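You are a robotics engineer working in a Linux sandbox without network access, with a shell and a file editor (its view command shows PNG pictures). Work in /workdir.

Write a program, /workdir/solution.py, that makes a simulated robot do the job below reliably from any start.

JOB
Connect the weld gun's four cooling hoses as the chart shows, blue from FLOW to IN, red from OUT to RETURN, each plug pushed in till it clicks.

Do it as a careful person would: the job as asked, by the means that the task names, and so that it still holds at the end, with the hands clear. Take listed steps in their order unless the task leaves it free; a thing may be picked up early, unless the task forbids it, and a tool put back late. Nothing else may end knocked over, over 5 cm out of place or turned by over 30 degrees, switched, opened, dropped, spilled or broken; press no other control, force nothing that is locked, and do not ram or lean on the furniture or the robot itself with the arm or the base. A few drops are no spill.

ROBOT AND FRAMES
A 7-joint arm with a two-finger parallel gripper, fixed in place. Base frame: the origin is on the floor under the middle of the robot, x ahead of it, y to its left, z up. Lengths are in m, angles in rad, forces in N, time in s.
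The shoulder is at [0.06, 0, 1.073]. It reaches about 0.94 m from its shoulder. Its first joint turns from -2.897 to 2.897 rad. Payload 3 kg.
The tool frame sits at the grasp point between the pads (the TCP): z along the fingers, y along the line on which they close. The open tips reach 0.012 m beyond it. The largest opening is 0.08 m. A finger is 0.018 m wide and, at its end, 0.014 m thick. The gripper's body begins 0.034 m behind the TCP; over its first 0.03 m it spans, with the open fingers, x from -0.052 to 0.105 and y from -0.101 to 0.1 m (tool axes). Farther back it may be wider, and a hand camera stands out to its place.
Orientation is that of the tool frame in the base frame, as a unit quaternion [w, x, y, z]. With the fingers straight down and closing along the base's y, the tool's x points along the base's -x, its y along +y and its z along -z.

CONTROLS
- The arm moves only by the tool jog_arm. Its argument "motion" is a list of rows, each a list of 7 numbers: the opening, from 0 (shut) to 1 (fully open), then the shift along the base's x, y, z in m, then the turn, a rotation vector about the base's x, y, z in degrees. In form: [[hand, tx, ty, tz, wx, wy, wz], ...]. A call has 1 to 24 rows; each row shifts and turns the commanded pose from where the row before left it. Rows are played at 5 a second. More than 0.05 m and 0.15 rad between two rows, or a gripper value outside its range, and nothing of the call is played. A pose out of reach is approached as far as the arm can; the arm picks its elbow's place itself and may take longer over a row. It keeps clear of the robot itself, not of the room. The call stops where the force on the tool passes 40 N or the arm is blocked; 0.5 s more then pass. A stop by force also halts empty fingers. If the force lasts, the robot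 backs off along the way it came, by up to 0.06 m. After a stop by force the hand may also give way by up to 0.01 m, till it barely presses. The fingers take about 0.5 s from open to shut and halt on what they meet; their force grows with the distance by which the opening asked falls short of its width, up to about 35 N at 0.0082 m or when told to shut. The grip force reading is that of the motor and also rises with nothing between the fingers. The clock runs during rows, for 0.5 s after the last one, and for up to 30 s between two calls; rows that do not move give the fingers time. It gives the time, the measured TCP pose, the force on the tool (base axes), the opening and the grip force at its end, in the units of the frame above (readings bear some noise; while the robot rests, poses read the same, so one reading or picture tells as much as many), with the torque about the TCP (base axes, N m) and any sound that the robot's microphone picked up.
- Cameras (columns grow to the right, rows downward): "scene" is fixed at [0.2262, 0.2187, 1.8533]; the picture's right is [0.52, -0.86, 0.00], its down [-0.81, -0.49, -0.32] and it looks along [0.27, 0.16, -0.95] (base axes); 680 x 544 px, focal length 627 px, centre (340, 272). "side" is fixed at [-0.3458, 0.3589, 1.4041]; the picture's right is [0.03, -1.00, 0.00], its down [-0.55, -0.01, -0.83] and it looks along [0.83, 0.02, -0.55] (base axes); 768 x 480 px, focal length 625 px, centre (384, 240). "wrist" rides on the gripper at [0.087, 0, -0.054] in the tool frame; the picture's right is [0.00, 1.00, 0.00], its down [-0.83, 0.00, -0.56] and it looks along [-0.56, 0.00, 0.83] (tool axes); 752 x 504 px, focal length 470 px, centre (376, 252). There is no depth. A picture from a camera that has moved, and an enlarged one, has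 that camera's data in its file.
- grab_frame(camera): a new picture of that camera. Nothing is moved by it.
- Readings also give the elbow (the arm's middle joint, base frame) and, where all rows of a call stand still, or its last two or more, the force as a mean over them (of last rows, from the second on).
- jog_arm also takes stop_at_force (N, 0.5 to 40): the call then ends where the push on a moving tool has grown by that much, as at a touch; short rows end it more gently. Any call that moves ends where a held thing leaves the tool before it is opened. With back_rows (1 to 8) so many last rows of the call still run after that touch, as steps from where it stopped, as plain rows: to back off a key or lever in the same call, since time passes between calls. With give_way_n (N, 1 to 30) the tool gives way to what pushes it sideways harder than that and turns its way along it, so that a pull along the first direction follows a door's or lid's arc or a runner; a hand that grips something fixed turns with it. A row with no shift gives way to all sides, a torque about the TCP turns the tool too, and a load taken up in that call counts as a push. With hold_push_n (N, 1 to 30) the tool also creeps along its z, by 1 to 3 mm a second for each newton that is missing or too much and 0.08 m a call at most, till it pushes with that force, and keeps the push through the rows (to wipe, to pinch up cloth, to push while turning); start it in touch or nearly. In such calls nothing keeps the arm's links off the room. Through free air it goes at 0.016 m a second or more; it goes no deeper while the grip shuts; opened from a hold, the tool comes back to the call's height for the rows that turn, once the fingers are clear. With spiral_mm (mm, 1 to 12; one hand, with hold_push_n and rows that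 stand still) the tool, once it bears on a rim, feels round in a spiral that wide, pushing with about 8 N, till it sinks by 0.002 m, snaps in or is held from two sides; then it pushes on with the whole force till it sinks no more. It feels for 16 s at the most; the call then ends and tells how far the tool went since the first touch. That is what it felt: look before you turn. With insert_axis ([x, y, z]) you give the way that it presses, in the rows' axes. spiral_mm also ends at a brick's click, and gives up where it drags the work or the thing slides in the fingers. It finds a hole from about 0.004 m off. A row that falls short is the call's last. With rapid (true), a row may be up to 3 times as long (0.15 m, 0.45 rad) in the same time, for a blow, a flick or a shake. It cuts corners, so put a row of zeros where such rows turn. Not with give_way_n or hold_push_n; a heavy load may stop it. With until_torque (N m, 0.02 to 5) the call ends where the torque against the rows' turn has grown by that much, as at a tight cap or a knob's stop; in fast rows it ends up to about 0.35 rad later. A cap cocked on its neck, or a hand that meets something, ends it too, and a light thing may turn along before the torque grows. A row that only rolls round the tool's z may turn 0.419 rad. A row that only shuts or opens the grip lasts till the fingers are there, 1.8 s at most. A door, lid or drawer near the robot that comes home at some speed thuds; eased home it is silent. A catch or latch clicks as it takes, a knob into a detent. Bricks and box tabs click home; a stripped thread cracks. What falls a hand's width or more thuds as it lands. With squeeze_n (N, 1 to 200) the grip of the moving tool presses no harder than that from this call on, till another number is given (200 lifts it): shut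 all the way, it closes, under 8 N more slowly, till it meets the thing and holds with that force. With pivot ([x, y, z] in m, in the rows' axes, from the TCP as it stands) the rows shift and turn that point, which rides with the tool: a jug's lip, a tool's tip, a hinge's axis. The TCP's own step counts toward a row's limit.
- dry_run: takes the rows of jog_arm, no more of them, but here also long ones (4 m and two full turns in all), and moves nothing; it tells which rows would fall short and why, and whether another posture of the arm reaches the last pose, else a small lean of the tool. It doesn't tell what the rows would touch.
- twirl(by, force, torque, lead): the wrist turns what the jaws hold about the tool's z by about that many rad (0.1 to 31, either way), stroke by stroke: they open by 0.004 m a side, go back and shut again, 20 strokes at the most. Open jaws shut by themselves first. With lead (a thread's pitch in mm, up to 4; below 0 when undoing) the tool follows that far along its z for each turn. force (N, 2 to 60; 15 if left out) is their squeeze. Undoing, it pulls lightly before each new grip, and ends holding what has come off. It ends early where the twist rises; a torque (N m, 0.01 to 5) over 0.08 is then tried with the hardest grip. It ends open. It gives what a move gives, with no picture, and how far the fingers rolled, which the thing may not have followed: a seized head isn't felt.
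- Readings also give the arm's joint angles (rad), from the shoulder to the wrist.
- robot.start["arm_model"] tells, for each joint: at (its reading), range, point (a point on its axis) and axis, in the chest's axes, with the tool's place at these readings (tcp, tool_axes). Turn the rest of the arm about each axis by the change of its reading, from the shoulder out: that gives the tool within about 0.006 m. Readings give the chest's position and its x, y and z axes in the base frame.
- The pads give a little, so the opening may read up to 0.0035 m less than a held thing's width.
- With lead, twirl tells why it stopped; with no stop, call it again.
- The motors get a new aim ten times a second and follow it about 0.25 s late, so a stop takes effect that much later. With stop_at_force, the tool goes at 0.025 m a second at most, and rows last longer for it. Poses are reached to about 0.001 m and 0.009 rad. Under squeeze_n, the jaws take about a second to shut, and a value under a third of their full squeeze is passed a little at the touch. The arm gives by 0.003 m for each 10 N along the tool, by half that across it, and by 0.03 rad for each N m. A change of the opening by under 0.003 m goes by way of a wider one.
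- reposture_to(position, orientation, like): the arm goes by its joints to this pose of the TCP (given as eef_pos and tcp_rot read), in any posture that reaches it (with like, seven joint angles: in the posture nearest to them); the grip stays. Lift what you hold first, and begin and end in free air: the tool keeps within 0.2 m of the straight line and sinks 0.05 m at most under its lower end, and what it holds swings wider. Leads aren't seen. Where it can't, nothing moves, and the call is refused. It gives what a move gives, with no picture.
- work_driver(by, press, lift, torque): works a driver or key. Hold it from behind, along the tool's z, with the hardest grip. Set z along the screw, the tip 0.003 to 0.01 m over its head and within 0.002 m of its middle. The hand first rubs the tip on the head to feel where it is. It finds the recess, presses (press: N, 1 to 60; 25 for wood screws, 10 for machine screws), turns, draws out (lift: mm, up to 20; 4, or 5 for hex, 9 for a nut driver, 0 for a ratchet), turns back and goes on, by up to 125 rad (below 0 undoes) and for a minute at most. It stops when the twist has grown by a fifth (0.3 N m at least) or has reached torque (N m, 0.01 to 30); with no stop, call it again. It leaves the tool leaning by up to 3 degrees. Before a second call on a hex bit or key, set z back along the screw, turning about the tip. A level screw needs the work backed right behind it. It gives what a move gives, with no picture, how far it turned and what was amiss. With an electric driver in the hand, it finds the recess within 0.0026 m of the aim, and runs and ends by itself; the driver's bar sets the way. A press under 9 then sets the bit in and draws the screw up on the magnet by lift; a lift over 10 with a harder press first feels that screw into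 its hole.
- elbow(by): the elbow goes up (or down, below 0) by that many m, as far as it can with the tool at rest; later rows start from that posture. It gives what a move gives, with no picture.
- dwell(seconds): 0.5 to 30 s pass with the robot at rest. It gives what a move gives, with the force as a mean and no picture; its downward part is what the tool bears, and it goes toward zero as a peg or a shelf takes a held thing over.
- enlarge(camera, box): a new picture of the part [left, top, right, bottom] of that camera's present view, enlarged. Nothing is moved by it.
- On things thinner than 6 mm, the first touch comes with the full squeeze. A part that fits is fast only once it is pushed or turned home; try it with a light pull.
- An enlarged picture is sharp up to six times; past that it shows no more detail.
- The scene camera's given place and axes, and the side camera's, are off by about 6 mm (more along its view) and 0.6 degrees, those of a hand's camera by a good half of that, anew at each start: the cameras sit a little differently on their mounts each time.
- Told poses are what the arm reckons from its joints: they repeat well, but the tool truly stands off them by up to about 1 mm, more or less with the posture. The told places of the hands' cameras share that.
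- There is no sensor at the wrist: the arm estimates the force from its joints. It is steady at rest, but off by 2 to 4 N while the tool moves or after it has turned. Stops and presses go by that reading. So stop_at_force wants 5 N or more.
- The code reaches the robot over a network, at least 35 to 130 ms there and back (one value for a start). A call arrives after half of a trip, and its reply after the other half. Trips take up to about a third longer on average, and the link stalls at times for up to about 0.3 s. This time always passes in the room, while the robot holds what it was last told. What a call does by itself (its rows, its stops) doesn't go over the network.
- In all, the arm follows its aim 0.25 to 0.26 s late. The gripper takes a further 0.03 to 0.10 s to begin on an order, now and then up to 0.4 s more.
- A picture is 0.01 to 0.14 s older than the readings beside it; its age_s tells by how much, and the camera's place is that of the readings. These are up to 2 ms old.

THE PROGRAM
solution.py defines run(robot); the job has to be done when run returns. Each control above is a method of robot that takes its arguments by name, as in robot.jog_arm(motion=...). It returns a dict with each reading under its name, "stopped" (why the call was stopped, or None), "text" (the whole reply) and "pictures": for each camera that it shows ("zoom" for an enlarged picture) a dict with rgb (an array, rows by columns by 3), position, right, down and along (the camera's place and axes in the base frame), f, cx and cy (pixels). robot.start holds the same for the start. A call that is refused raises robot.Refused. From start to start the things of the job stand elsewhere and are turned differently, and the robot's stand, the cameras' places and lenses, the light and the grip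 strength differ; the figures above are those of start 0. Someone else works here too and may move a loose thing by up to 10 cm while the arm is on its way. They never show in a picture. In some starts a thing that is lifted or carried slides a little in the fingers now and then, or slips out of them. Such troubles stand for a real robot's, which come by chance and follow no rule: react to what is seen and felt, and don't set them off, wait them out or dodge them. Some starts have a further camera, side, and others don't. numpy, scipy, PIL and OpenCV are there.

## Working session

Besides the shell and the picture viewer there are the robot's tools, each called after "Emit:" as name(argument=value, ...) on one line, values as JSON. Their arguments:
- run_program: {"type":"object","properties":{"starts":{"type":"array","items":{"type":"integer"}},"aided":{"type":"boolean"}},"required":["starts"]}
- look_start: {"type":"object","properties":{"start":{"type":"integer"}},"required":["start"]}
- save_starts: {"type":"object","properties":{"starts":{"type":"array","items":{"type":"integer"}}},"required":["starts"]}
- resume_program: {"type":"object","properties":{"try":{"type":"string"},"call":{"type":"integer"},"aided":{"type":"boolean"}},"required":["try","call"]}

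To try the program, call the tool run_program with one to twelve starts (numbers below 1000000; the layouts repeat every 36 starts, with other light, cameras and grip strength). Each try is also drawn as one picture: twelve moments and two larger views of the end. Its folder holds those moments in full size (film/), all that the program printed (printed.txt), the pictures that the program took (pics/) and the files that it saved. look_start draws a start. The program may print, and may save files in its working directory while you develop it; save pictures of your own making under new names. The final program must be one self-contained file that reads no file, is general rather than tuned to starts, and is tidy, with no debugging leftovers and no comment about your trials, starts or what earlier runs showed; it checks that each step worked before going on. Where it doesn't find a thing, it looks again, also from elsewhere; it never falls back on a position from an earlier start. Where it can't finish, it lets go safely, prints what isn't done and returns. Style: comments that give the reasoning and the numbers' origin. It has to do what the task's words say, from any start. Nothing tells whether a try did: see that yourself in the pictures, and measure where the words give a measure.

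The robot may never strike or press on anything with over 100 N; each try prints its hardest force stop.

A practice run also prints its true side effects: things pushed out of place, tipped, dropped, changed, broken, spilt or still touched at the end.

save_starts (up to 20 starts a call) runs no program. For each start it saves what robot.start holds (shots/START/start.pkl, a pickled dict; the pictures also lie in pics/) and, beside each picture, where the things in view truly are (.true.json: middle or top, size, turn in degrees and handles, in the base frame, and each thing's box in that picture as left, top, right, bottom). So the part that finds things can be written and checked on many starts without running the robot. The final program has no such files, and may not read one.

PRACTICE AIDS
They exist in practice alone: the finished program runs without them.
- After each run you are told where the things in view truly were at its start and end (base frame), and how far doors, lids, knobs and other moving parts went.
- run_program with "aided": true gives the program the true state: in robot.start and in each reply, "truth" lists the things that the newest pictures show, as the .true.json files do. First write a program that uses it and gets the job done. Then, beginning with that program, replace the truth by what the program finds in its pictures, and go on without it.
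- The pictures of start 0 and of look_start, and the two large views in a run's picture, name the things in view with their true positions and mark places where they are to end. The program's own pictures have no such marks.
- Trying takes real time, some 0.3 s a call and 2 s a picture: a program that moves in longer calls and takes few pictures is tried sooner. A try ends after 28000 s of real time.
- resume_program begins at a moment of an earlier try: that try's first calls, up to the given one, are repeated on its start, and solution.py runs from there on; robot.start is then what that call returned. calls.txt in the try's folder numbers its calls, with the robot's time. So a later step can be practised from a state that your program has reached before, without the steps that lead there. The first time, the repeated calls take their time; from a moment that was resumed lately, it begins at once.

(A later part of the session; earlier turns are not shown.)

```bash
cd /workdir && cat src/10_geometry.py src/20_view.py src/30_sockets.py src/40_plugs.py src/42_hold.py
```

```text
import contextlib
import itertools

import cv2
import numpy as np
from scipy import ndimage
from scipy.optimize import least_squares
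from scipy.spatial.transform import Rotation

# ---------------------------------------------------------------- dimensions
# From the robot's description.
SHOULDER = np.array([0.06, 0.0, 1.073])
FULL_OPENING = 0.08
LENS = np.array([0.087, 0.0, -0.054])                 # hand camera, tool frame
LENS_AXES = np.array([[0.0, 1.0, 0.0], [-0.8269, 0.0, -0.5623], [-0.5623, 0.0, 0.8269]]).T
# The arm's foot, 0.333 under the shoulder, is about level with the bench. This only
# serves the first look; after it the bench's height follows from the sockets.
FOOT_LEVEL = SHOULDER[2] - 0.333

# Parts, measured in triangulated close-ups. A plug's place is the middle of the face
# of its brass collar, which meets the socket's top when the plug is home. Along its
# axis the nipple runs from 0 to NIPPLE, the collar back to -COLLAR, the coloured
# sleeve on to -PLUG_BACK.
PLUG_RADIUS, HOSE_RADIUS = 0.008, 0.003
NIPPLE, COLLAR, PLUG_BACK = 0.0145, 0.0075, 0.032
SLEEVE_STEPS = ((0.0078, 0.029), (0.0055, PLUG_BACK), (HOSE_RADIUS, 1.0))   # radius, reach
HOSE_LENGTH = 0.335                                   # between the backs of its plugs
SOCKET_RADIUS, BAND = 0.011, 0.003                    # its coloured band begins that far down
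MANIFOLD_PITCH = (0.072, 0.064)                       # port 1 to port 2, FLOW to RETURN
SOCKET_HEIGHT = {"FLOW": 0.061, "RETURN": 0.061, "transformer": 0.083, "gun": 0.067}

# The grip. At a slant near 45 degrees one grip both takes a lying plug and stands it
# upright, with the hand clear of the bench, and the camera sees the plug from the side.
SLANTS = (42.0, 35.0)
GRIP_BACK = 0.021                                     # the pads take the sleeve's middle
DEEPEST, SHALLOWEST = 0.004, 0.0095                   # the TCP's distance from the plug's axis
OPEN = 0.030                                          # 7 mm to spare on each side of a plug
ON_PLUG, ON_HOSE = (0.0125, 0.0175), (0.001, 0.009)   # what the opening reads; the pads give
PUSH = 22                                             # N; a plug goes home at about 13

# Heights over the bench. A connected hose arches to about 0.23.
TRAVEL = 0.33                                         # the empty hand
CRANE = 0.27                                          # a plug whose other end hangs free
SWING = 0.19                                          # a plug whose other end is seated
HOVER, LIFT = 0.10, 0.05                              # off a plug, before and after gripping
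POISE = 0.032                                         # a plug over its socket, for measuring
HANG_REACH = 0.13                                     # from a held plug to its hose's hanging end
FREE_REACH = 0.22                                     # from a socket to where that end is left

# What the chart shows, in the order of work. The hand is wide and comes from the front,
# so the RETURN row at the back is done first, and of each hose first the end that won't
# be in the way of the other.
CHART = (("red", "transformer OUT", "RETURN 1"), ("red", "gun OUT", "RETURN 2"),
         ("blue", "FLOW 1", "transformer IN"), ("blue", "FLOW 2", "gun IN"))

UP = np.array([0.0, 0.0, 1.0])


class Trouble(Exception):
    """A step didn't work; the message says what was seen or felt."""


# ------------------------------------------------------------------ geometry
def unit(v):
    v = np.asarray(v, float)
    return v / np.linalg.norm(v, axis=-1, keepdims=True)


def norm(v):
    return np.linalg.norm(v, axis=-1)


def level(degrees):
    """The level unit vector of that bearing."""
    return np.array([np.cos(np.radians(degrees)), np.sin(np.radians(degrees)), 0.0])


def bearing(v):
    return float(np.degrees(np.arctan2(v[1], v[0])))


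def wrap(degrees):
    return (degrees + 180.0) % 360.0 - 180.0


def turn(axis, degrees):
    return Rotation.from_rotvec(unit(axis) * np.radians(degrees)).as_matrix()


def rotvec(matrix):
    return Rotation.from_matrix(matrix).as_rotvec()


def angle(a, b):
    return float(np.degrees(np.arccos(np.clip(unit(a) @ unit(b), -1, 1))))


def at_height(point, z):
    return np.array([point[0], point[1], z])


def ramp(x, low, high):
    return np.clip((x - low) / (high - low), 0.0, 1.0)


# ------------------------------------------------------------------ pictures
def log_chroma(rgb):
    """log(R/G), log(G/B) and log G. The ratios don't change with brightness; the
    blur and the offset keep the grain of dark pixels out of them."""
    logs = np.log(cv2.GaussianBlur(np.asarray(rgb, np.float32), (0, 0), 0.6) + 8.0)
    return logs[..., 0] - logs[..., 1], logs[..., 1] - logs[..., 2], logs[..., 1]


def colour_cast(rgb):
    """A camera's cast, from a picture that the bench top (0.06, 0.17) mostly fills."""
    a, b, light = log_chroma(rgb)
    lit = light > np.percentile(light, 70) - 0.4
    return float(np.median(a[lit]) - 0.06), float(np.median(b[lit]) - 0.17)


class View:
    """A picture, its camera and maps (0 to 1) of how red, blue and brass it is.

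    In log chroma the parts lie at: blue (-0.5, -0.35), red (0.9, 0.2), brass
    (0.12, 0.5), copper (0.5, 0.5), bench (0.06, 0.17). The ramps run between these.
    """

    def __init__(self, picture, cast=(0.0, 0.0), mount=np.zeros(6)):
        self.f = picture["f"]
        self.centre = np.array([picture["cx"], picture["cy"]]) - 0.5   # of pixel indices
        self.told_place = np.array(picture["position"], float)
        self.told_axes = np.array([picture["right"], picture["down"], picture["along"]], float).T
        self.remount(mount)
        self.rgb = picture["rgb"]
        a, b, _ = log_chroma(self.rgb)
        a, b = a - np.float32(cast[0]), b - np.float32(cast[1])
        self.yellow = b - np.abs(a - 0.1)
        self.maps = {"blue": ramp(-a - b, 0.05, 0.55), "red": ramp(a - b, 0.14, 0.5),
                     "brass": ramp(self.yellow, 0.2, 0.38), "seen": np.ones_like(a)}

    def remount(self, mount):
        """Corrects the told camera by a shift and a turn in its own axes."""
        self.place = self.told_place + self.told_axes @ mount[:3]
        self.axes = self.told_axes @ Rotation.from_rotvec(mount[3:]).as_matrix()

    def pixels(self, points):
        local = (points - self.place) @ self.axes
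        return self.centre + self.f * local[..., :2] / np.maximum(local[..., 2:], 1e-3)

    def rays(self, pixels):
        slopes = (np.asarray(pixels, float) - self.centre) / self.f
        return unit(slopes @ self.axes[:, :2].T + self.axes[:, 2])

    def on_level(self, pixels, z):
        rays = self.rays(pixels)
        return self.place + rays * (z - self.place[2]) / np.minimum(rays[..., 2:], -0.02)

    def hide(self, corners):
        """Marks what a convex thing with these corners covers as not seen."""
        cv2.fillConvexPoly(self.maps["seen"], cv2.convexHull(self.pixels(corners).astype(np.int32)), 0.0)

    def sample(self, image, points):
        """The image (or the map of that name) where these points show; 0 outside."""
        image = self.maps[image] if isinstance(image, str) else image
        uv = self.pixels(points)
        return ndimage.map_coordinates(image, [uv[..., 1].ravel(), uv[..., 0].ravel()],
                                       order=1).reshape(uv.shape[:-1])


def hose_strip(view):
    """Rough middle and facing of the strip of bench where the hoses lie, or None."""
    kernel = np.ones((21, 21), np.uint8)              # drops wide red or blue things
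    thin = sum(cv2.morphologyEx(view.maps[c], cv2.MORPH_TOPHAT, kernel) for c in ("red", "blue"))
    points = view.on_level(np.argwhere(thin > 0.8)[:, ::-1], FOOT_LEVEL)
    points = points[norm((points - SHOULDER)[:, :2]) < 0.9]
    cells = np.unique(np.round(points / 0.015), axis=0) * 0.015
    if len(cells) < 25:                               # less than one hose
        return None
    _, facing, offset = max((np.sum(np.abs(cells @ level(a) - o) < 0.07), a, o)
                            for a in range(-180, 180, 3) for o in np.arange(0.25, 0.9, 0.02))
    ahead, right = level(facing), level(facing - 90)
    cells = cells[np.abs(cells @ ahead - offset) < 0.07]
    middle = ahead * np.mean(cells @ ahead) + right * np.mean(np.percentile(cells @ right, [3, 97]))
    return at_height(middle, FOOT_LEVEL), facing


# ------------------------------------------------------------------- sockets
def socket_marks(view, z):
    """Empty sockets in a view, as (pixel of the bore, colour of the band).

    The view is redrawn from above at about the sockets' height z, where a socket's
    top is a brass ring (radii 5 to 10 mm) round a bore that isn't brass.
    """
    cell = 0.001
    middle = view.on_level(view.centre, z)
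    steps = np.arange(-0.36, 0.36, cell)
    grid = middle + np.stack([*np.meshgrid(steps, steps), np.zeros((len(steps),) * 2)], -1)
    yellow = np.minimum(view.sample(view.yellow, grid), 0.45)
    dy, dx = np.mgrid[-9:10, -9:10] * cell
    radius, sector = np.hypot(dx, dy), np.floor(np.arctan2(dy, dx) / np.pi * 3) % 6

    def mean_over(part):
        return cv2.filter2D(yellow, -1, (part / part.sum()).astype(np.float32))

    ring = (radius > 0.006) & (radius < 0.0083)
    weakest = np.min([mean_over(ring & (sector == k)) for k in range(6)], axis=0)
    score = np.minimum(weakest - 0.1, weakest - mean_over(radius < 0.003))
    marks = []
    for i, j in np.argwhere((score > 0.12) & (score == ndimage.maximum_filter(score, 15))):
        bore = grid[i, j]
        # The bore's middle, to a fraction of a pixel: the centroid of what isn't brass.
        disc = np.stack([dx, dy, 0 * dx], -1)[radius < 0.009] * 0.75
        for _ in range(5):
            weight = 1 - ramp(view.sample(view.yellow, bore + disc), 0.4 * weakest[i, j], 0.85 * weakest[i, j])
            bore = bore + weight @ disc / (weight.sum() + 1e-6)
        # The band is 4 to 14 mm under the top; look at the side that faces the camera.
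        facing = bearing(view.place - bore)
        band = np.array([bore + SOCKET_RADIUS * level(facing + a) - UP * down
                         for a in (-35, 0, 35) for down in (0.007, 0.009, 0.011)])
        share, colour = max((view.sample(c, band).mean(), c) for c in ("red", "blue"))
        marks.append((view.pixels(bore), colour if share > 0.4 else None))
    return marks


def name_sockets(marks):
    """Names the eight sockets among rough sightings (point, colour), or returns None.

    The manifold is the rectangle with two blue FLOW and two red RETURN sockets. Seen
    from FLOW's side, as the chart is drawn, its ports 1 and the transformer are on the
    left, its ports 2 and the gun arm on the right. On both units IN is blue, OUT red.
    """
    groups = []
    for point, colour in marks:
        near = [g for g in groups if g[0] == colour and norm(np.mean(g[1], 0) - point) < 0.022]
        if near:
            near[0][1].append(point)
        elif colour:
            groups.append((colour, [point]))
    blue, red = ([np.mean(g[1], 0) for g in groups if g[0] == c] for c in ("blue", "red"))
    for flow1, flow2 in itertools.permutations(blue, 2):
        if abs(norm(flow2 - flow1) - MANIFOLD_PITCH[0]) > 0.008 or len(red) < 4:
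            continue
        right = unit(flow2 - flow1)
        ahead = np.cross(UP, right)
        found = {"FLOW 1": flow1, "FLOW 2": flow2}
        for port in "12":
            wanted = found["FLOW " + port] + ahead * MANIFOLD_PITCH[1]
            found.update({"RETURN " + port: p for p in red if norm(p - wanted) < 0.012})
        middle = (flow1 + flow2 + ahead * MANIFOLD_PITCH[1]) / 2
        for inlet, outlet in itertools.product(blue, red):
            side = ((inlet + outlet) / 2 - middle) @ right
            if 0.04 < norm(inlet - outlet) < 0.08 and abs(side) > 0.1:
                unit_name, way = ("gun", right) if side > 0 else ("transformer", -ahead)
                if angle(outlet - inlet, way) < 30:
                    found[unit_name + " IN"], found[unit_name + " OUT"] = inlet, outlet
        if len(found) == 8:
            return found
    return None


def adjust(sightings, rough):
    """Fits the sockets and the hand camera's mounting to all (view, marks) at once.

    Views from several bearings and heights separate the two. Returns the sockets, the
    mounting and the least number of views that agree on any one socket.
    """
    names = list(rough)
    fit = np.concatenate([np.zeros(6)] + [rough[n] for n in names])
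    for gate in (0.02, 0.004):                        # m; the second round drops strays
        pairs = []
        for view, marks in sightings:
            view.remount(fit[:6])
            for pixel, _ in marks:
                misses = norm(np.cross(fit[6:].reshape(-1, 3) - view.place, view.rays(pixel)))
                if misses.min() < gate:
                    pairs.append((view, int(misses.argmin()), pixel))

        def errors(x, begin=fit, pairs=pairs):
            for view, _ in sightings:
                view.remount(x[:6])
            places = x[6:].reshape(-1, 3)
            # Marks are good to 0.4 px; the mounting is told to about 4 mm and 0.4 degrees.
            return np.concatenate([(view.pixels(places[k]) - pixel) / 0.4 for view, k, pixel in pairs]
                                  + [x[:3] / 0.004, x[3:6] / 0.007, (x[6:] - begin[6:]) / 0.05])

        fit = least_squares(errors, fit, loss="soft_l1", x_scale=0.001).x
    for view, _ in sightings:
        view.remount(fit[:6])
    support = min(sum(k == n for _, k, _ in pairs) for n in range(len(names)))
    return dict(zip(names, fit[6:].reshape(-1, 3))), fit[:6], support


# --------------------------------------------------------------------- plugs
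class Plug:
    """A plug's colour, place (see above), the way its tip points, and how well it showed."""

    def __init__(self, colour, place, way, socket=None):
        self.colour, self.place, self.way, self.socket = colour, place, way, socket
        self.score, self.hose, self.mate = 1.0, np.empty((0, 3)), None

    def along(self, distance):
        return self.place + np.multiply.outer(distance, self.way)


def plug_score(view, colour, place, way):
    """How much like a plug (up to 1) each of these poses looks in a view.

    A plug is twice as thick as its hose, and ends in brass. Two hoses side by side
    lack the brass, a socket's band the length.
    """
    side = unit(np.cross(way, view.place - place) + 1e-9)
    near = np.cross(side, way)

    def mean(name, spots):
        t, s, n = np.array(spots).T[..., None]
        points = place[..., None, :] + t * way[..., None, :] + s * side[..., None, :] + n * near[..., None, :]
        return view.sample(name, points).mean(-1)

    sleeve = mean(colour, [(t, s, n) for t in (-0.0105, -0.018, -0.0255)
                           for s, n in ((-0.0058, 0.0055), (0, 0.008), (0.0058, 0.0055))])
    collar = mean("brass", [(-0.004, s, 0.007) for s in (-0.0045, 0, 0.0045)])
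    flanks = mean(colour, [(t, s, 0) for t in (-0.012, -0.026) for s in (-0.011, 0.011)])
    hose = mean(colour, [(-0.036, 0, HOSE_RADIUS), (-0.041, 0, HOSE_RADIUS)])
    return sleeve ** 2 * (0.3 + 0.7 * np.minimum(collar * 1.5, 1)) * (1 - 0.5 * flanks) * (0.6 + 0.4 * hose)


def judge(views, colour, place, way):
    """Mean score in the views that have the whole plug in frame, and which these are."""
    framed = np.array([v.sample("seen", place) * v.sample("seen", place - way * 0.04) > 0.99 for v in views])
    scores = np.array([plug_score(v, colour, place, way) for v in views])
    # A pose must be borne out by more than one view, and the more the better.
    return (scores * framed).sum(0) / (np.maximum(framed.sum(0), 2) + 0.25), framed


def fit_plug(views, plug, bench_z):
    """Fits the outline of the sleeve and of the hose's root to the colour maps."""
    other = "red" if plug.colour == "blue" else "blue"
    across = unit(np.cross(plug.way, UP + 1e-3))
    turns = np.array([across, np.cross(plug.way, across)])
    patches = []
    for view in views:
        ends = view.pixels(plug.along(np.array([-0.004, -0.032])))
        reach = view.f * 0.013 / norm(plug.place - view.place)
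        low = np.maximum(ends.min(0) - reach, 0).astype(int)
        high = np.minimum(ends.max(0) + reach, view.yellow.shape[::-1]).astype(int)
        uv = np.mgrid[low[0]:high[0], low[1]:high[1]].reshape(2, -1).T
        span = ends[1] - ends[0]
        share = np.clip((uv - ends[0]) @ span / (span @ span + 1e-9), 0, 1)
        uv = uv[norm(uv - ends[0] - share[:, None] * span) < reach]
        uv = uv[view.maps[other][uv[:, 1], uv[:, 0]] < 0.5]       # another hose may hide it
        patches.append((view, view.rays(uv), view.maps[plug.colour][uv[:, 1], uv[:, 0]]))

    def pose(x):
        return plug.place + x[:3], unit(plug.way + x[3:] @ turns)

    def errors(x):
        place, way = pose(x)
        # One view tells the distance poorly; then it counts that a plug rests on the bench.
        lowest = min(place[2] + way[2] * NIPPLE - 0.002, place[2] - way[2] * 0.02 - PLUG_RADIUS)
        out = [[(lowest - bench_z) / 0.01], x[3:] / 0.3]
        for view, rays, seen in patches:
            # For each ray: its distance from the axis, and where along the axis it passes.
            offset, cos = view.place - place, rays @ way
            sin = np.sqrt(np.maximum(1 - cos ** 2, 0.02))
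            miss = np.abs(rays @ np.cross(way, offset)) / sin
            passes = (offset @ way - cos * (rays @ offset)) / sin ** 2

            def run(radius):
                """How far along the axis a ray goes from that radius to where it passes."""
                return np.sqrt(np.maximum(radius ** 2 - miss ** 2, 0)) * cos / sin

            depth = np.max([np.minimum(radius - miss, sin * (passes + np.abs(run(radius)) + back))
                            for radius, back in SLEEVE_STEPS], axis=0)
            depth = np.minimum(depth, sin * (run(PLUG_RADIUS) - passes - COLLAR))
            out.append(0.5 + 0.5 * np.tanh(depth * view.f / norm(offset)) - seen)
        return np.concatenate(out)

    fit = least_squares(errors, np.zeros(5), x_scale=[0.001] * 3 + [0.05] * 2, loss="soft_l1",
                        f_scale=0.5, max_nfev=30)
    return Plug(plug.colour, *pose(fit.x))


def find_plugs(views, colour, bench_z, seated):
    """The plugs of one colour, besides the seated ones, that two or more views show."""
    heights = bench_z + np.array([8, 15, 22, 29, 37, 46, 56, 67, 79, 92, 106, 122, 140]) / 1000
    ways = np.array([level(a) * np.cos(dip) - UP * np.sin(dip)
                     for a in range(0, 360, 15) for dip in np.radians([-20, 0, 25, 50, 75])])

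    plugs = list(seated)
    for view in views:
        # Seeds are the thickest places of the colour's area.
        thickness = cv2.distanceTransform((view.maps[colour] > 0.5).astype(np.uint8), cv2.DIST_L2, 5)
        peaks = np.argwhere((thickness > 3) & (thickness == ndimage.maximum_filter(thickness, 9)))
        tried = []
        for row, column in sorted(peaks, key=lambda p: -thickness[p[0], p[1]]):
            pixel, size = np.array([column, row]), thickness[row, column]
            middles = np.array([view.on_level(pixel, z) for z in heights])
            radii = size * ((middles - view.place) @ view.axes[:, 2]) / view.f
            middles = np.array([m for m, r in zip(middles, radii) if 0.006 < r < 0.0135])
            known = tried + [view.pixels(p.along(-0.02)) for p in plugs if p.score > 0.7]
            if not len(middles) or any(norm(pixel - k) < 1.3 * size for k in known):
                continue
            tried.append(pixel)
            places = middles[:, None, None] + np.array([0.014, 0.02, 0.026])[:, None, None] * ways
            all_ways = np.broadcast_to(ways, places.shape).reshape(-1, 3)
            places = places.reshape(-1, 3)
            afloat = np.abs(places[:, 2] - bench_z - 0.01)        # breaks ties toward the bench
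            best = np.argmax(judge(views, colour, places, all_ways)[0] - afloat - 0.03 * np.abs(all_ways[:, 2]))
            plug = Plug(colour, places[best], all_ways[best])
            for least in (0.3, 0.4):
                score, framed = judge(views, colour, plug.place, plug.way)
                if score > least:
                    plug = fit_plug([v for v, ok in zip(views, framed) if ok], plug, bench_z)
            plug.score = float(judge(views, colour, plug.place, plug.way)[0])
            if plug.score > 0.45:
                plugs.append(plug)
    kept = []
    for plug in sorted(plugs, key=lambda p: -p.score):
        if all(norm(plug.along(-0.02) - p.along(-0.02)) > 0.012 for p in kept):
            kept.append(plug)
    return [p for p in kept if not p.socket]


class Hold:
    """How a plug sits in the hand: the slant of its axis from the tool's x toward the
    tool's z, in degrees, and its place in the tool frame."""

    def __init__(self, slant, shallow=0.0075, place=None):
        cos, sin, _ = level(slant)
        self.slant, self.way = slant, np.array([cos, 0.0, sin])
        self.toward_hand = np.array([sin, 0.0, -cos])
        self.place = self.way * GRIP_BACK - self.toward_hand * shallow if place is None else place

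    def pose(self, stance):
        """The tool's pose that puts the plug at that place, its tip on that heading and
        dipping by that much. side is the hand's bearing once the plug is stood upright."""
        place, (heading, dip, side) = stance[:3], stance[3:]
        lean = turn(level(heading - 90), 90 - dip)
        way, toward_hand = lean @ -UP, lean @ level(side)
        axes = (np.array([way, toward_hand, np.cross(way, toward_hand)]).T
                @ np.array([self.way, self.toward_hand, np.cross(self.way, self.toward_hand)]))
        return place - axes @ self.place, axes
```

```bash
cd /workdir && cat src/45_hoses.py src/50_arm.py src/60_bench.py src/65_eyes.py
```

```text
def trace_hose(views, plug, bench_z):
    """Points along the hose, from the back of this plug to the back of its other one.

    A beam search in space: each step may bend a little, and gains by how much of the
    hose's colour the views show there. So it passes crossings and hidden stretches.
    """
    steps = 42
    # A hose is about 5 px wide in these views; a plug's wider patch counts for less.
    ridges = [np.maximum(1.5 * cv2.GaussianBlur(m, (0, 0), 1.3) - cv2.GaussianBlur(m, (0, 0), 5.0), 0)
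              for m in (v.maps[plug.colour] for v in views)]
    bends = np.array([(0.0, 0.0)] + [size * level(a)[:2] for size in (0.15, 0.36) for a in range(0, 360, 45)])
    paths, ways, scores = plug.along(-PLUG_BACK)[None, None], -plug.way[None], np.zeros(1)
    for _ in range(steps):
        across = unit(np.cross(ways, UP + 1e-3))
        ahead = unit(ways[:, None] + bends @ np.stack([across, np.cross(ways, across)], 1))
        tips = paths[:, -1:] + ahead * HOSE_LENGTH / steps
        shown = sum(v.sample(r, tips) for v, r in zip(views, ridges))
        framed = sum(v.sample("seen", tips) for v in views)
        # Where one view alone leaves the height open, a hose is taken to sag to the bench.
        height = tips[..., 2] - bench_z
        unlikely = norm(bends) ** 2 + np.maximum(height, -200 * height)
        total = (scores[:, None] + (shown / (framed + 0.25)) ** 2 - unlikely).ravel()
        order = np.argsort(-total)[:2000]
        # Keeping only the best path into each 2 mm cell keeps the beam wide.
        cells = np.round(tips.reshape(-1, 3)[order] / 0.002) @ [1, 1e4, 1e8]
        keep = order[np.sort(np.unique(cells, return_index=True)[1])[:300]]
        paths = np.concatenate([paths[keep // len(bends)], tips.reshape(-1, 1, 3)[keep]], 1)
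        ways, scores = ahead.reshape(-1, 3)[keep], total[keep]
    return paths[0]


def pair_up(plugs):
    """Gives each plug its mate, the plug at its hose's other end. Pairs whose traces agree
    both ways come first; a trace may have strayed where its hose was hidden."""
    pairs = []
    for one, other in itertools.combinations(plugs, 2):
        misses = [norm(a.hose[-6:] - b.along(-PLUG_BACK)).min() for a, b in ((one, other), (other, one))]
        if one.colour == other.colour and min(misses) < 0.025:
            pairs.append((np.minimum(misses, 0.05).sum(), one, other))
    for _, one, other in sorted(pairs, key=lambda pair: pair[0]):
        if one.mate is None and other.mate is None:
            one.mate, other.mate = other, one
            good, poor = sorted((one, other), key=lambda p: norm(p.hose[-1] - p.mate.along(-PLUG_BACK)))
            poor.hose = good.hose[::-1]


def plug_at_end(views, plug, bench_z):
    """The plug at the end of this one's traced hose, or None. Standing steeply, it hides
    its own collar and so scores 0.3 at most, too little to be found by itself."""
    found = []
    for k in (-4, -3, -2, -1):
        way = unit(plug.hose[k] - plug.hose[k - 3])
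        end = fit_plug(views, Plug(plug.colour, plug.hose[k] + PLUG_BACK * way, way), bench_z)
        end.score = float(judge(views, end.colour, end.place, end.way)[0])
        end.hose = plug.hose[::-1]
        found.append(end)
    print("   at end", [round(p.score, 2) for p in found])  #DEV
    return max((p for p in found if p.score > 0.2), key=lambda p: p.score, default=None)


def sharpest(line, near):
    """Where a line of RGB pixels changes most, within 4 px of `near`. An edge in the colour
    maps lies too far to its darker side; this one doesn't."""
    change = norm(ndimage.gaussian_filter1d(line, 1.2, axis=0, order=1))
    spots = np.clip(near + np.arange(-4, 5), 0, len(line) - 1)
    return float(np.average(spots, weights=change[spots] ** 4 + 1e-9))


def proud_by(view, plug):
    """How far a seated plug stands out of its socket, or None where the view doesn't tell.

    Home, the sleeve begins COLLAR over the socket's top, and the socket's band, of the
    same colour, BAND under it. Their distance apart needs no exact camera.
    """
    toward, cell = level(bearing(view.place - plug.place)), 0.0004
    heights, edges = np.arange(-0.006, 0.0121, cell), []
    for radius, usual, way in ((PLUG_RADIUS, COLLAR, 1), (SOCKET_RADIUS, -BAND, -1)):
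        line = plug.place + radius * toward + np.outer(usual + way * heights, UP)
        strip = line + np.multiply.outer([-0.002, 0, 0.002], np.cross(UP, toward))[:, None]
        coloured = view.sample(plug.colour, strip).mean(0) > 0.5
        first = int(coloured.argmax())
        if first < 4 or not coloured[first:first + 12].all() or view.sample("brass", strip)[:, :first].max() < 0.5:
            return None
        pixels = np.stack([view.sample(view.rgb[..., c].astype(np.float32), strip).mean(0) for c in range(3)], -1)
        edges.append(heights[0] + cell * sharpest(pixels, first))
    return sum(edges)


def held_plug(view, colour, tcp, axes):
    """How a plug sits between the pads, from a close-up: a Hold, or None if none shows.

    The pads keep its axis in the tool's x-z plane. The seam between sleeve and collar
    is a circle: its row gives the place, its bow the slant, and the collar's width
    gives the distance.
    """
    sleeve = view.maps[colour]
    column, half = int(view.pixels(tcp)[0]), view.f * PLUG_RADIUS / norm(tcp - view.place)
    span = int(0.6 * half)
    below, above = (ndimage.uniform_filter1d(m[:, column - span:column + span].mean(1), span)
                    for m in (sleeve, view.maps["brass"]))
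    seam = np.minimum(above[:-span], below[span:] - below[:-span]) + 0.2 * below[span:]
    row = int(seam.argmax()) + span // 2
    if seam.max() < 0.5 or not span < row < len(sleeve) - span:
        return None
    column = int(ndimage.center_of_mass(sleeve[row:row + span, column - 2 * span:column + 2 * span])[1]
                 + column - 2 * span)
    columns = column + (np.linspace(-0.75, 0.75, 31) * half).astype(int)
    change = ndimage.gaussian_filter(sleeve - view.maps["brass"], 2.0, order=(1, 0))
    rows = row - span + change[row - span:row + span, columns].argmax(0)
    rows = [sharpest(view.rgb[:, c - 2:c + 3].mean(1), r) for c, r in zip(columns, rows)]
    rim = int(np.median(rows[:3] + rows[-3:]))
    collar = slice(max(rim - span, 0), max(rim - span // 3, 1))
    # Nothing counts as less yellow than the bench, or a hose behind would make the best edge.
    rise = ndimage.gaussian_filter1d(np.clip(view.yellow[collar].mean(0), 0.13, 0.5), 1.5, order=1)
    _, left, right = max((rise[column + off - reach] - rise[column + reach], column + off - reach, column + reach)
                         for reach in range(int(0.8 * half), int(1.15 * half)) for off in range(-16, 17))
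    left, right = (sharpest(view.rgb[collar].mean(0), edge) for edge in (left, right))
    on_seam = view.rays(np.c_[columns, rows])
    on_flanks = view.rays([(left, rim - span // 2), (right, rim - span // 2)])

    def errors(x):
        way, offset = axes @ Hold(x[3]).way, view.place - tcp - axes @ x[:3]
        flanks = np.abs(unit(np.cross(on_flanks, way)) @ offset) - PLUG_RADIUS
        # Where the seam's rays meet the plug's side, and how far along its axis that is.
        ray, eye = on_seam - np.outer(on_seam @ way, way), offset - way * (offset @ way)
        a, b = norm(ray) ** 2, ray @ eye
        length = (-b - np.sqrt(np.maximum(b ** 2 - a * (eye @ eye - PLUG_RADIUS ** 2), 0))) / a
        return np.r_[offset @ way + length * (on_seam @ way) + COLLAR, 3 * flanks] / 0.0001

    usual = Hold(SLANTS[0])
    fit = least_squares(errors, np.r_[usual.place, usual.slant], x_scale=[0.001] * 3 + [3], loss="soft_l1")
    if np.median(np.abs(fit.fun)) > 1.5 or abs(fit.x[1]) > 0.004:
        return None
    hold = Hold(fit.x[3], place=fit.x[:3] * [1, 0, 1])
    hold.raw = fit.x, np.median(np.abs(fit.fun)), columns, rows, left, right, rim  #DEV
    return hold


# ----------------------------------------------------------------------- arm
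class Arm:
    """The robot's controls, in terms of poses: (place of the TCP, tool axes as columns)."""

    def __init__(self, robot):
        self.robot, self.reading = robot, robot.start
        self.opening = min(robot.start["width"], FULL_OPENING)

    @property
    def place(self):
        return np.array(self.reading["eef_pos"], float)

    @property
    def axes(self):
        return Rotation.from_quat(np.roll(self.reading["tcp_rot"], -1)).as_matrix()

    def call(self, control, **arguments):
        try:
            reply = getattr(self.robot, control)(**arguments)
        except self.robot.Refused as refusal:
            raise Trouble("%s was refused: %s" % (control, refusal)) from refusal
        self.reading = {**self.reading, **reply}
        dev_reply(control, reply)  #DEV
        return reply

    def rows(self, poses, step, swing):
        rows, place, axes = [], self.place, self.axes
        for next_place, next_axes in poses:
            shift, twist = next_place - place, np.degrees(rotvec(next_axes @ axes.T))
            count = int(max(norm(shift) / step, norm(twist) / swing)) + 1
            rows += [[self.opening / FULL_OPENING, *(shift / count).tolist(), *(twist / count).tolist()]] * count
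            place, axes = next_place, next_axes
        return rows

    def still(self, count):
        return [[self.opening / FULL_OPENING] + [0.0] * 6] * count

    def move(self, *poses, step=0.04):
        """Goes through the poses, by that many m a row, and settles at the last."""
        rows = self.rows(poses, step, 8.0) + self.still(1)
        for first in range(0, len(rows), 24):
            reply = self.call("jog_arm", motion=rows[first:first + 24])
            if reply["stopped"]:
                raise Trouble("a move was cut short: " + reply["stopped"])

    def settle(self, pose):
        """Makes sure that the tool stands at this pose; a row out of reach doesn't stop a call."""
        for allowed in (0.001, 0.002, 0.003):
            if norm(self.place - pose[0]) < allowed and norm(rotvec(pose[1] @ self.axes.T)) < 15 * allowed:
                return
            self.move(pose, step=0.005)
        raise Trouble("the arm fell short of its pose")

    def feel_to(self, pose):
        """Goes slowly toward the pose and ends at a touch; tells how far short it ended."""
        step = max(0.003, norm(pose[0] - self.place) / 23)
        self.call("jog_arm", motion=self.rows([pose], step, 8.0), stop_at_force=7)
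        return norm(self.place - pose[0])

    def reaches(self, poses):
        try:
            return "would fall short" not in self.call("dry_run", motion=self.rows(poses, 4.0, 360.0))["text"]
        except Trouble:                   # a way too long to be tried is too long to be taken
            print("dry refused")  #DEV
            return False

    def grip(self, opening):
        self.opening = opening
        return self.call("jog_arm", motion=self.still(2))["width"]

    def picture(self, camera="wrist"):
        return self.call("grab_frame", camera=camera)["pictures"][camera]

    def square_up(self, toward, z):
        """Takes a plain posture, elbow up and fingers down, at that height and toward a point.

        Rows let the elbow drift, so each piece of work begins from here.
        """
        facing = bearing(toward - SHOULDER)
        place = at_height(SHOULDER + 0.45 * level(facing), z)
        axes = np.array([-level(facing), level(facing + 90), -UP]).T
        try:
            self.call("reposture_to", position=place.tolist(),
                      orientation=np.roll(Rotation.from_matrix(axes).as_quat(), 1).tolist(),
                      like=[float(np.radians(facing)), -0.2, 0.0, 2.3, 0.0, 0.9, 0.0])
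        except Trouble:
            self.move((place, axes))


# --------------------------------------------------------------------- bench
# The units, measured in close-ups, as boxes (left, right, front, back, height) about the
# middle of each unit's sockets.
UNIT_BOXES = {
    ("FLOW 1", "RETURN 2"): [(-0.058, 0.058, -0.058, 0.044, 0.037),       # blocks
                             (-0.094, -0.058, -0.048, 0.034, 0.026),      # supply pipes
                             (-0.068, 0.068, -0.068, 0.056, 0.005)],      # plate
    ("transformer IN", "transformer OUT"): [(-0.079, 0.030, -0.053, 0.053, 0.060),     # case
                                            (-0.102, -0.079, -0.040, 0.030, 0.035),    # lugs
                                            (-0.090, 0.040, -0.064, 0.060, 0.005)],    # plate
    ("gun IN", "gun OUT"): [(-0.047, 0.047, -0.026, 0.018, 0.043),        # block
                            (0.047, 0.176, -0.013, 0.013, 0.040),         # tube
                            (0.154, 0.172, -0.011, 0.007, 0.082),         # electrode
                            (-0.057, 0.158, -0.040, 0.036, 0.005)]}       # plate


def hand_boxes(opening):
    """The hand as boxes (low corner, high corner) in the tool frame, fingertips first."""
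    y = opening / 2
    return np.array([((-0.009, y, -0.010), (0.009, y + 0.014, 0.012)),
                     ((-0.009, -y - 0.014, -0.010), (0.009, -y, 0.012)),
                     ((-0.011, y, -0.037), (0.011, y + 0.026, -0.010)),          # fingers' roots
                     ((-0.011, -y - 0.026, -0.037), (0.011, -y, -0.010)),
                     ((-0.020, -0.102, -0.060), (0.020, 0.102, -0.036)),         # body
                     ((-0.030, -0.102, -0.105), (0.030, 0.102, -0.060)),
                     ((-0.052, -0.015, -0.090), (-0.020, 0.015, -0.051)),        # box at its back
                     ((0.020, -0.013, -0.090), (0.109, 0.013, -0.066)),          # camera and stalk
                     ((0.076, -0.013, -0.066), (0.100, 0.013, -0.054)),
                     ((-0.065, -0.065, -0.260), (0.065, 0.065, -0.105))])        # wrist


def box_bottoms(pose, boxes):
    upward = pose[1][2]
    return pose[0][2] + np.minimum(boxes[:, 0] * upward, boxes[:, 1] * upward).sum(1)


def gap(pose, boxes, balls):
    """Least distance from the hand's boxes to balls (x, y, z, radius); below 0 they overlap."""
    local = (balls[:, :3] - pose[0]) @ pose[1]
    near = norm(local) < 0.28
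    beyond = np.maximum(boxes[:, :1] - local[near], local[near] - boxes[:, 1:])
    distance = norm(np.maximum(beyond, 0)) + np.minimum(beyond.max(-1), 0)
    return np.min(distance - balls[near, 3], initial=1.0)


def as_balls(points, radius):
    points = np.reshape(points, (-1, 3))
    return np.c_[points, np.full(len(points), radius)]


class Bench:
    """The sockets, the bench's height and directions, and what stands fixed on it."""

    def __init__(self, sockets):
        self.sockets = sockets
        self.z = float(np.mean([p[2] - SOCKET_HEIGHT[n.split()[0]] for n, p in sockets.items()]))
        self.front = bearing(sockets["FLOW 2"] + sockets["RETURN 2"] - sockets["FLOW 1"] - sockets["RETURN 1"]) - 90
        self.right, self.ahead = level(self.front + 90), -level(self.front)
        self.middle = at_height((sockets["FLOW 1"] + sockets["RETURN 2"]) / 2, self.z)
        axes, points = np.array([self.right, self.ahead, UP]), []
        for (one, other), boxes in UNIT_BOXES.items():
            for left, right, front, back, height in boxes:
                spans = (np.linspace(a, b, int((b - a) / 0.015) + 2) for a, b in ((left, right), (front, back)))
                grid = np.array(list(itertools.product(*spans, np.arange(height, 0, -0.022))))
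                points.append(at_height((sockets[one] + sockets[other]) / 2, self.z) + grid @ axes)
        # The chart stands 0.07 or more behind the manifold and leans back by about 1 in 2.
        points.append([self.point(u, 0.07 + 0.5 * h, h)
                       for u in np.arange(-0.28, 0.29, 0.02) for h in np.arange(0.03, 0.28, 0.02)])
        self.fixed = np.vstack([as_balls(np.vstack(points), 0.0),
                                as_balls([p - UP * d for p in sockets.values() for d in (0.008, 0.018)], 0.0135)])

    def point(self, rightward, ahead, height=0.0):
        return self.middle + rightward * self.right + ahead * self.ahead + height * UP

    def by_front(self, degrees):
        """The bearing, counted so that a swing between two such passes the bench's front."""
        return self.front + wrap(degrees - self.front)

    def crowding(self, poses, plugs, least=0.003):
        """A cost for taking these poses among those plugs; infinite where the hand would hit.

        Units, chart and seated plugs must be missed. Hoses and loose plugs give way, so
        brushing them only costs, and more so with the fingers, which might pinch them.
        """
        boxes = hand_boxes(OPEN)
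        bodies = np.linspace(-0.026, 0.006, 5)
        hard = np.vstack([self.fixed, as_balls([p.along(bodies) for p in plugs if p.socket], PLUG_RADIUS)])
        soft = np.vstack([as_balls([p.along(bodies) for p in plugs if not p.socket], PLUG_RADIUS),
                          *(as_balls(p.hose, HOSE_RADIUS) for p in plugs)])
        room = min(min(gap(p, boxes, hard), box_bottoms(p, boxes[2:]).min() - self.z) for p in poses)
        if room < least:
            return np.inf
        return (ramp(-room, -0.015, -0.003)
                + 3.0 * ramp(-min(gap(p, boxes[:2], soft) for p in poses), -0.003, 0.003)
                + 1.5 * ramp(-min(gap(p, boxes[2:], soft) for p in poses), -0.008, 0.02))


# ------------------------------------------------------------------- looking
class Eyes:
    """Takes the hand camera round, and tells what its pictures show."""

    def __init__(self, arm):
        self.arm = arm
        self.cast, self.mount = (0.0, 0.0), np.zeros(6)
        self.views = []                   # of the latest look round

    def view(self, picture):
        return View(picture, self.cast, self.mount)

    def look(self, target, offset, facing):
        """A picture of the target from that offset, with its lower edge on that bearing."""
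        eye = target + offset
        out = at_height(eye - SHOULDER, 0.0)
        eye = eye + unit(out) * (np.clip(norm(out), 0.24, 0.56) - norm(out))      # in easy reach
        along = unit(target - eye)
        right = unit(np.cross(along, np.cross(level(facing + 90), along)))
        axes = np.array([right, np.cross(along, right), along]).T @ LENS_AXES.T
        self.arm.opening = FULL_OPENING
        self.arm.move((eye - axes @ LENS, axes), step=0.048)
        return self.arm.picture()

    def first_looks(self):
        """Pictures to look for the hoses in: the fixed cameras', then the hand's all round."""
        for camera in ("scene", "side"):
            if camera in self.arm.robot.start["pictures"]:
                yield self.arm.picture(camera)
        for facing in (0, 45, -45, 90, -90):
            target = at_height(SHOULDER + 0.55 * level(facing), FOOT_LEVEL)
            self.arm.square_up(target, FOOT_LEVEL + TRAVEL)
            yield self.look(target, 0.5 * UP - 0.2 * level(facing), facing)

    def survey(self):
        """Finds and measures the sockets, which stand behind the hoses; returns the Bench."""
        z, sightings = FOOT_LEVEL + SOCKET_HEIGHT["gun"], []
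        for first in self.first_looks():
            strip = hose_strip(View(first, colour_cast(first["rgb"])))
            if strip is None:
                continue
            middle, facing = strip
            ahead, right = level(facing), level(facing - 90)
            self.arm.square_up(middle, FOOT_LEVEL + TRAVEL)
            for spots in (((-0.17, 0.12), (0, 0.12), (0.17, 0.12)), ((0.3, 0.2), (0, 0.2), (-0.3, 0.2))):
                pictures = [self.look(middle + u * right + v * ahead, 0.4 * UP - 0.2 * ahead, facing)
                            for u, v in spots]
                self.cast = colour_cast(pictures[1]["rgb"])
                sightings += [(view, socket_marks(view, z)) for view in map(self.view, pictures)]
                marks = [(view.on_level(pixel, z), colour) for view, found in sightings for pixel, colour in found]
                rough = name_sockets(marks)
                if rough is not None:
                    return self.measure_sockets(Bench(rough), sightings, z)
        raise Trouble("the sockets weren't found")

    def measure_sockets(self, rough, sightings, z):
        """Adds close views from both sides till three or more agree on every socket."""
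        for spread in (55, 30):
            for u, side, rise in ((0.1, 1, 58), (-0.1, 1, 58), (0, 0, 42), (-0.1, -1, 58), (0.1, -1, 58)):
                toward = rough.front + side * spread
                offset = 0.3 * turn(level(toward - 90), rise) @ level(toward)
                view = self.view(self.look(at_height(rough.point(u, 0), z), offset, toward + 180))
                sightings.append((view, socket_marks(view, z)))
            sockets, self.mount, support = adjust(sightings, rough.sockets)
            dev_survey(self, Bench(sockets), support)  #DEV
            if support >= 3:
                return Bench(sockets)
        raise Trouble("a socket showed in too few views to be measured")

    def look_round(self, bench, rightward):
        """Adds three views of that part of the bench, from the corners of a triangle."""
        arm, focus = self.arm, bench.point(rightward, -0.08, 0.06)
        arm.square_up(focus, bench.z + TRAVEL)
        for offset in ((-0.16, -0.27, 0.42), (0.0, -0.10, 0.48), (0.16, -0.27, 0.42)):
            view = self.view(self.look(focus, bench.point(*offset) - bench.middle, bench.front + 180))
            for low, high in hand_boxes(FULL_OPENING)[:4]:
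                view.hide(arm.place + np.array(list(itertools.product(*zip(low, high)))) @ arm.axes.T)
            self.views.append(view)
        arm.square_up(focus, bench.z + TRAVEL)

    def plugs(self, bench, seated):
        """The seated plugs and all others in the latest views, with their hoses and mates."""
        plugs = seated + [p for c in ("red", "blue") for p in find_plugs(self.views, c, bench.z, seated)]
        for plug in plugs:
            plug.hose = trace_hose(self.views, plug, bench.z)
        pair_up(plugs)
        for _, *pair in CHART:
            ends = [p for p in seated if p.socket in pair]
            if len(ends) == 1 and ends[0].mate is None:
                plugs += filter(None, [plug_at_end(self.views, ends[0], bench.z)])
                pair_up(plugs)
        dev_plugs(self, bench, plugs)  #DEV
        return plugs

    def is_gone(self, plug):
        """Whether the latest views have this plug's sleeve in frame, and most lack its colour."""
        sleeve = plug.along(np.linspace(-0.027, -0.012, 6))
        shares = [v.sample(plug.colour, sleeve).mean() for v in self.views if v.sample("seen", sleeve).min() > 0.99]
        return len(shares) > 1 and np.median(shares) < 0.2

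    def proud(self, bench, seated):
        """Those of the seated plugs that stand out of their sockets, seen from low down.
        A plug that is home but leans with its hose reads within about 1 mm."""
        views = []
        for toward in bench.front + np.array([-40, 0, 40]):
            offset = 0.4 * turn(level(toward - 90), 42) @ level(toward)
            views.append(self.view(self.look(bench.point(0, 0, 0.07), offset, toward + 180)))
        self.arm.square_up(bench.middle, bench.z + TRAVEL)
        gaps = [[gap for gap in (proud_by(v, plug) for v in views) if gap is not None] for plug in seated]
        print("   PROUD", [(p.socket, (np.array(g) * 1000).round(1).tolist()) for p, g in zip(seated, gaps)])  #DEV
        return [plug for plug, found in zip(seated, gaps) if len(found) > 1 and np.median(found) > 0.0013]

    def second_look(self, bench, plug):
        """The plug as it shows from just above it, or None if it has been moved."""
        view = self.view(self.arm.picture())
        earlier = [v for v in self.views if plug_score(v, plug.colour, plug.place, plug.way) > 0.5]
        found = fit_plug([view] + earlier, plug, bench.z)
        found.hose, found.mate = plug.hose, plug.mate
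        print("   refit", ((found.place - plug.place) * 1000).round(1), round(angle(plug.way, found.way), 1), plug_score(view, found.colour, found.place, found.way))  #DEV
        there = plug_score(view, found.colour, found.place, found.way) > 0.25
        return found if there and norm(found.place - plug.place) < 0.005 else None

    def hold(self, colour):
        """How the plug sits in the hand, from an enlarged picture of the pads' tips, or None."""
        arm, camera = self.arm, self.views[-1]
        usual = Hold(SLANTS[0])
        seam = (usual.place - COLLAR * usual.way - LENS) @ LENS_AXES - self.mount[:3]
        box = camera.centre + camera.f * (seam[:2] + np.outer([-1, 1], [0.030, 0.020])) / seam[2]
        box = np.clip(box, 0, camera.yellow.shape[::-1]).astype(int).ravel().tolist()
        picture = arm.call("enlarge", camera="wrist", box=box)["pictures"]["zoom"]
        # An upright plug is in the hand's shade: brighten it, so that its colours tell.
        rgb = np.asarray(picture["rgb"], np.float32)
        rows, columns = (slice(size * 2 // 5, size * 3 // 5) for size in rgb.shape[:2])
        view = self.view({**picture, "rgb": rgb * (130 / max(rgb[rows, columns].mean(), 10))})
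        hold = held_plug(view, colour, arm.place, arm.axes)
        dev_hold(self, hold)  #DEV
        return hold if ON_PLUG[0] < arm.reading["width"] < ON_PLUG[1] else None
```

```bash
cd /workdir && cat dev/exp.py dev/mkexp.py dev/hooks.py dev/seg.py; ls; ls runs 2>/dev/null | tail -30
```

```text
def run(robot):
    global SHARE,EARLY
    import io
    s,mt,cast=pickle.loads(%r)
    robot.start0={'arm_model':%r}
    b0=Bench(s);arm=Arm(robot)
    for mu,mv in ((0,.65),(.2,.65),(0,.7),(.1,.72),(0,.8),(.2,.8)):
        sh=mu*b0.right+mv*b0.ahead-at_height(b0.middle,0);b=Bench({n:p+sh for n,p in s.items()})
        arm.square_up(b.middle,b.z+TRAVEL)
        for SHARE,EARLY in ((.5,0),(.25,.15),(.1,.3)):
            o=[]
            for i,(c,so,pa) in enumerate(CHART):
                seated=[Plug(cc,b.sockets[n],-UP,n) for cc,*pair in CHART[:i] for n in pair]
                sg=-np.sign(b.by_front(bearing(b.sockets[so]-b.sockets[pa]))-b.front)
                for u,v,h in ((.41,-.15,10),(.02,-.2,10)):
                    plug=Plug(c,b.point(sg*u,v,.008),level(b.front+sg*(90+h)));pl=Planner(arm,b,seated+[plug]);pick=Pick(b,plug,42,0)
                    lead = [*pick.way_in, pick.pose(), pick.hold.pose(pick.lifted)]
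                    H=[(cost,aim+180) for cost,aim in pl.lay_bearings(so,pa,seated)]
                    n=_N[0]
                    with contextlib.redirect_stdout(io.StringIO()): r=pl.route(pick,Hold(40,.008),so,H,lead)
                    o.append(_N[0]-n if r else 'X')
            print(mu,mv,SHARE,EARLY,*o)
import glob,pickle,sys
src=''.join(open(f).read() for f in sorted(glob.glob('/workdir/src/*.py')))+open('/workdir/dev/hooks.py').read()
open('/workdir/solution.py','w').write(src+open('/workdir/dev/exp.py').read()%(open('/workdir/runs/%s/survey.pkl'%sys.argv[1],'rb').read(),pickle.load(open('/workdir/shots/0/start.pkl','rb'))['arm_model']))


import pickle
np.set_printoptions(suppress=True, linewidth=200)
_N = [0]
def dev_reply(control, r):
    _N[0] += 1
    extra = {k: v for k, v in r.items() if k in ('heard',) or 'reach' in k}
    if control == 'dry_run':
        if 'would fall short' in r['text']: print('      dry', _N[0], r['text'][:110].replace('\n', ' '))
    elif (r.get('stopped') and 'sank' not in r['stopped']) or (extra and extra != {'heard': 'snap'}):
        print('      call', _N[0], r.get('time'), control, (r.get('stopped') or '')[:90], extra, r.get('force'), r.get('eef_pos'))
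    elif control == 'jog_arm' and norm(r['force']) > 11 and not r.get('stopped'):
        print('      call', _N[0], 'force', r['force'])
def uvh(b, p): return (np.array([b.right, b.ahead, UP]) @ (p - b.middle) * 1000).round().astype(int)
def dev_survey(eyes, b, support):
    print(' survey', b.middle.round(4), round(b.front, 1), (eyes.mount * 1000).round(1), support, np.round(eyes.cast, 2))
    pickle.dump((b.sockets, eyes.mount, eyes.cast), open('survey.pkl', 'wb'))
_K = [0]
def dev_plugs(eyes, b, plugs):
    _K[0] += 1
    print('  look', _K[0], 'call', _N[0])
    for i, p in enumerate(plugs):
        if p.socket and p.mate and p.mate.socket: continue
        print('    ', i, p.colour, p.socket or '%s head %.0f dip %.0f sc %.2f' % (uvh(b, p.place), wrap(bearing(p.way) - b.front - 90), 90 - angle(p.way, -UP), p.score), *(('mate', plugs.index(p.mate)) if p.mate else ('end', uvh(b, p.hose[-1]))))
    if eyes.arm is not None:
        pickle.dump(([p.socket for p in plugs if p.socket], [v.told_place for v in eyes.views], [(p.colour, p.place, p.way, p.socket, p.hose) for p in plugs]), open('look%02d.pkl' % _K[0], 'wb'))
def dev_hold(eyes, h):
    print('   hold', _N[0], h and 'slant %.1f back %.1f shallow %.1f y %.1f res %.2f' % (h.slant, h.place @ h.way * 1000, -h.place @ h.toward_hand * 1000, h.raw[0][1] * 1000, h.raw[1]), eyes.arm.reading['width'], np.round(eyes.arm.reading['joint angles'], 1))
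_run = run
def run(robot):
    import io
    buf = io.StringIO()
    try:
        with contextlib.redirect_stdout(buf): _run(robot)
    finally:
        open('log.txt', 'w').write(buf.getvalue())
        print('\n'.join([l[:110] for l in buf.getvalue().split('\n') if l[:1] not in ' ='][-8:]))
# seg.py rundir [regex] : prints the steps that hold the regex
import sys,re
t=open(sys.argv[1]+'/log.txt').read().split('\n== ')
pat=sys.argv[2] if len(sys.argv)>2 else 'trying|draw |pop|thud|giving'
for s in t:
    if re.search(pat,s):
        L=[l for l in s.split('\n') if not re.search(r'(OUT|IN|[12]) end \[',l)];o=[];n=0
        for l in L:
            if re.match(r' +(dry|route)',l):
                n+=1
                if n>4: continue
                l=re.sub(r'would fall short: row [\d, ]+','',l)[:85]
            else:
                if n>4: o.append('   ... %d'%n)
                n=0
            o.append(l.replace("out of reach, approached as far as the arm can","OOR")[:170])
        print('== '+'\n'.join(o))
dev
pics
runs
shots
solution.py
src
start0
009_start1
009_start10
009_start14
009_start2
009_start3
009_start4
010_start3
011_start1
011_start10
011_start14
011_start16
011_start2
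011_start4
012_start16
013_start16
014_start16
015_start16
016_start14
016_start16
016_start4
016_start5
016_start6
016_start7
017_start4
018_start4
019_start4
020_start4
021_start4
022_start4
023_start16
```

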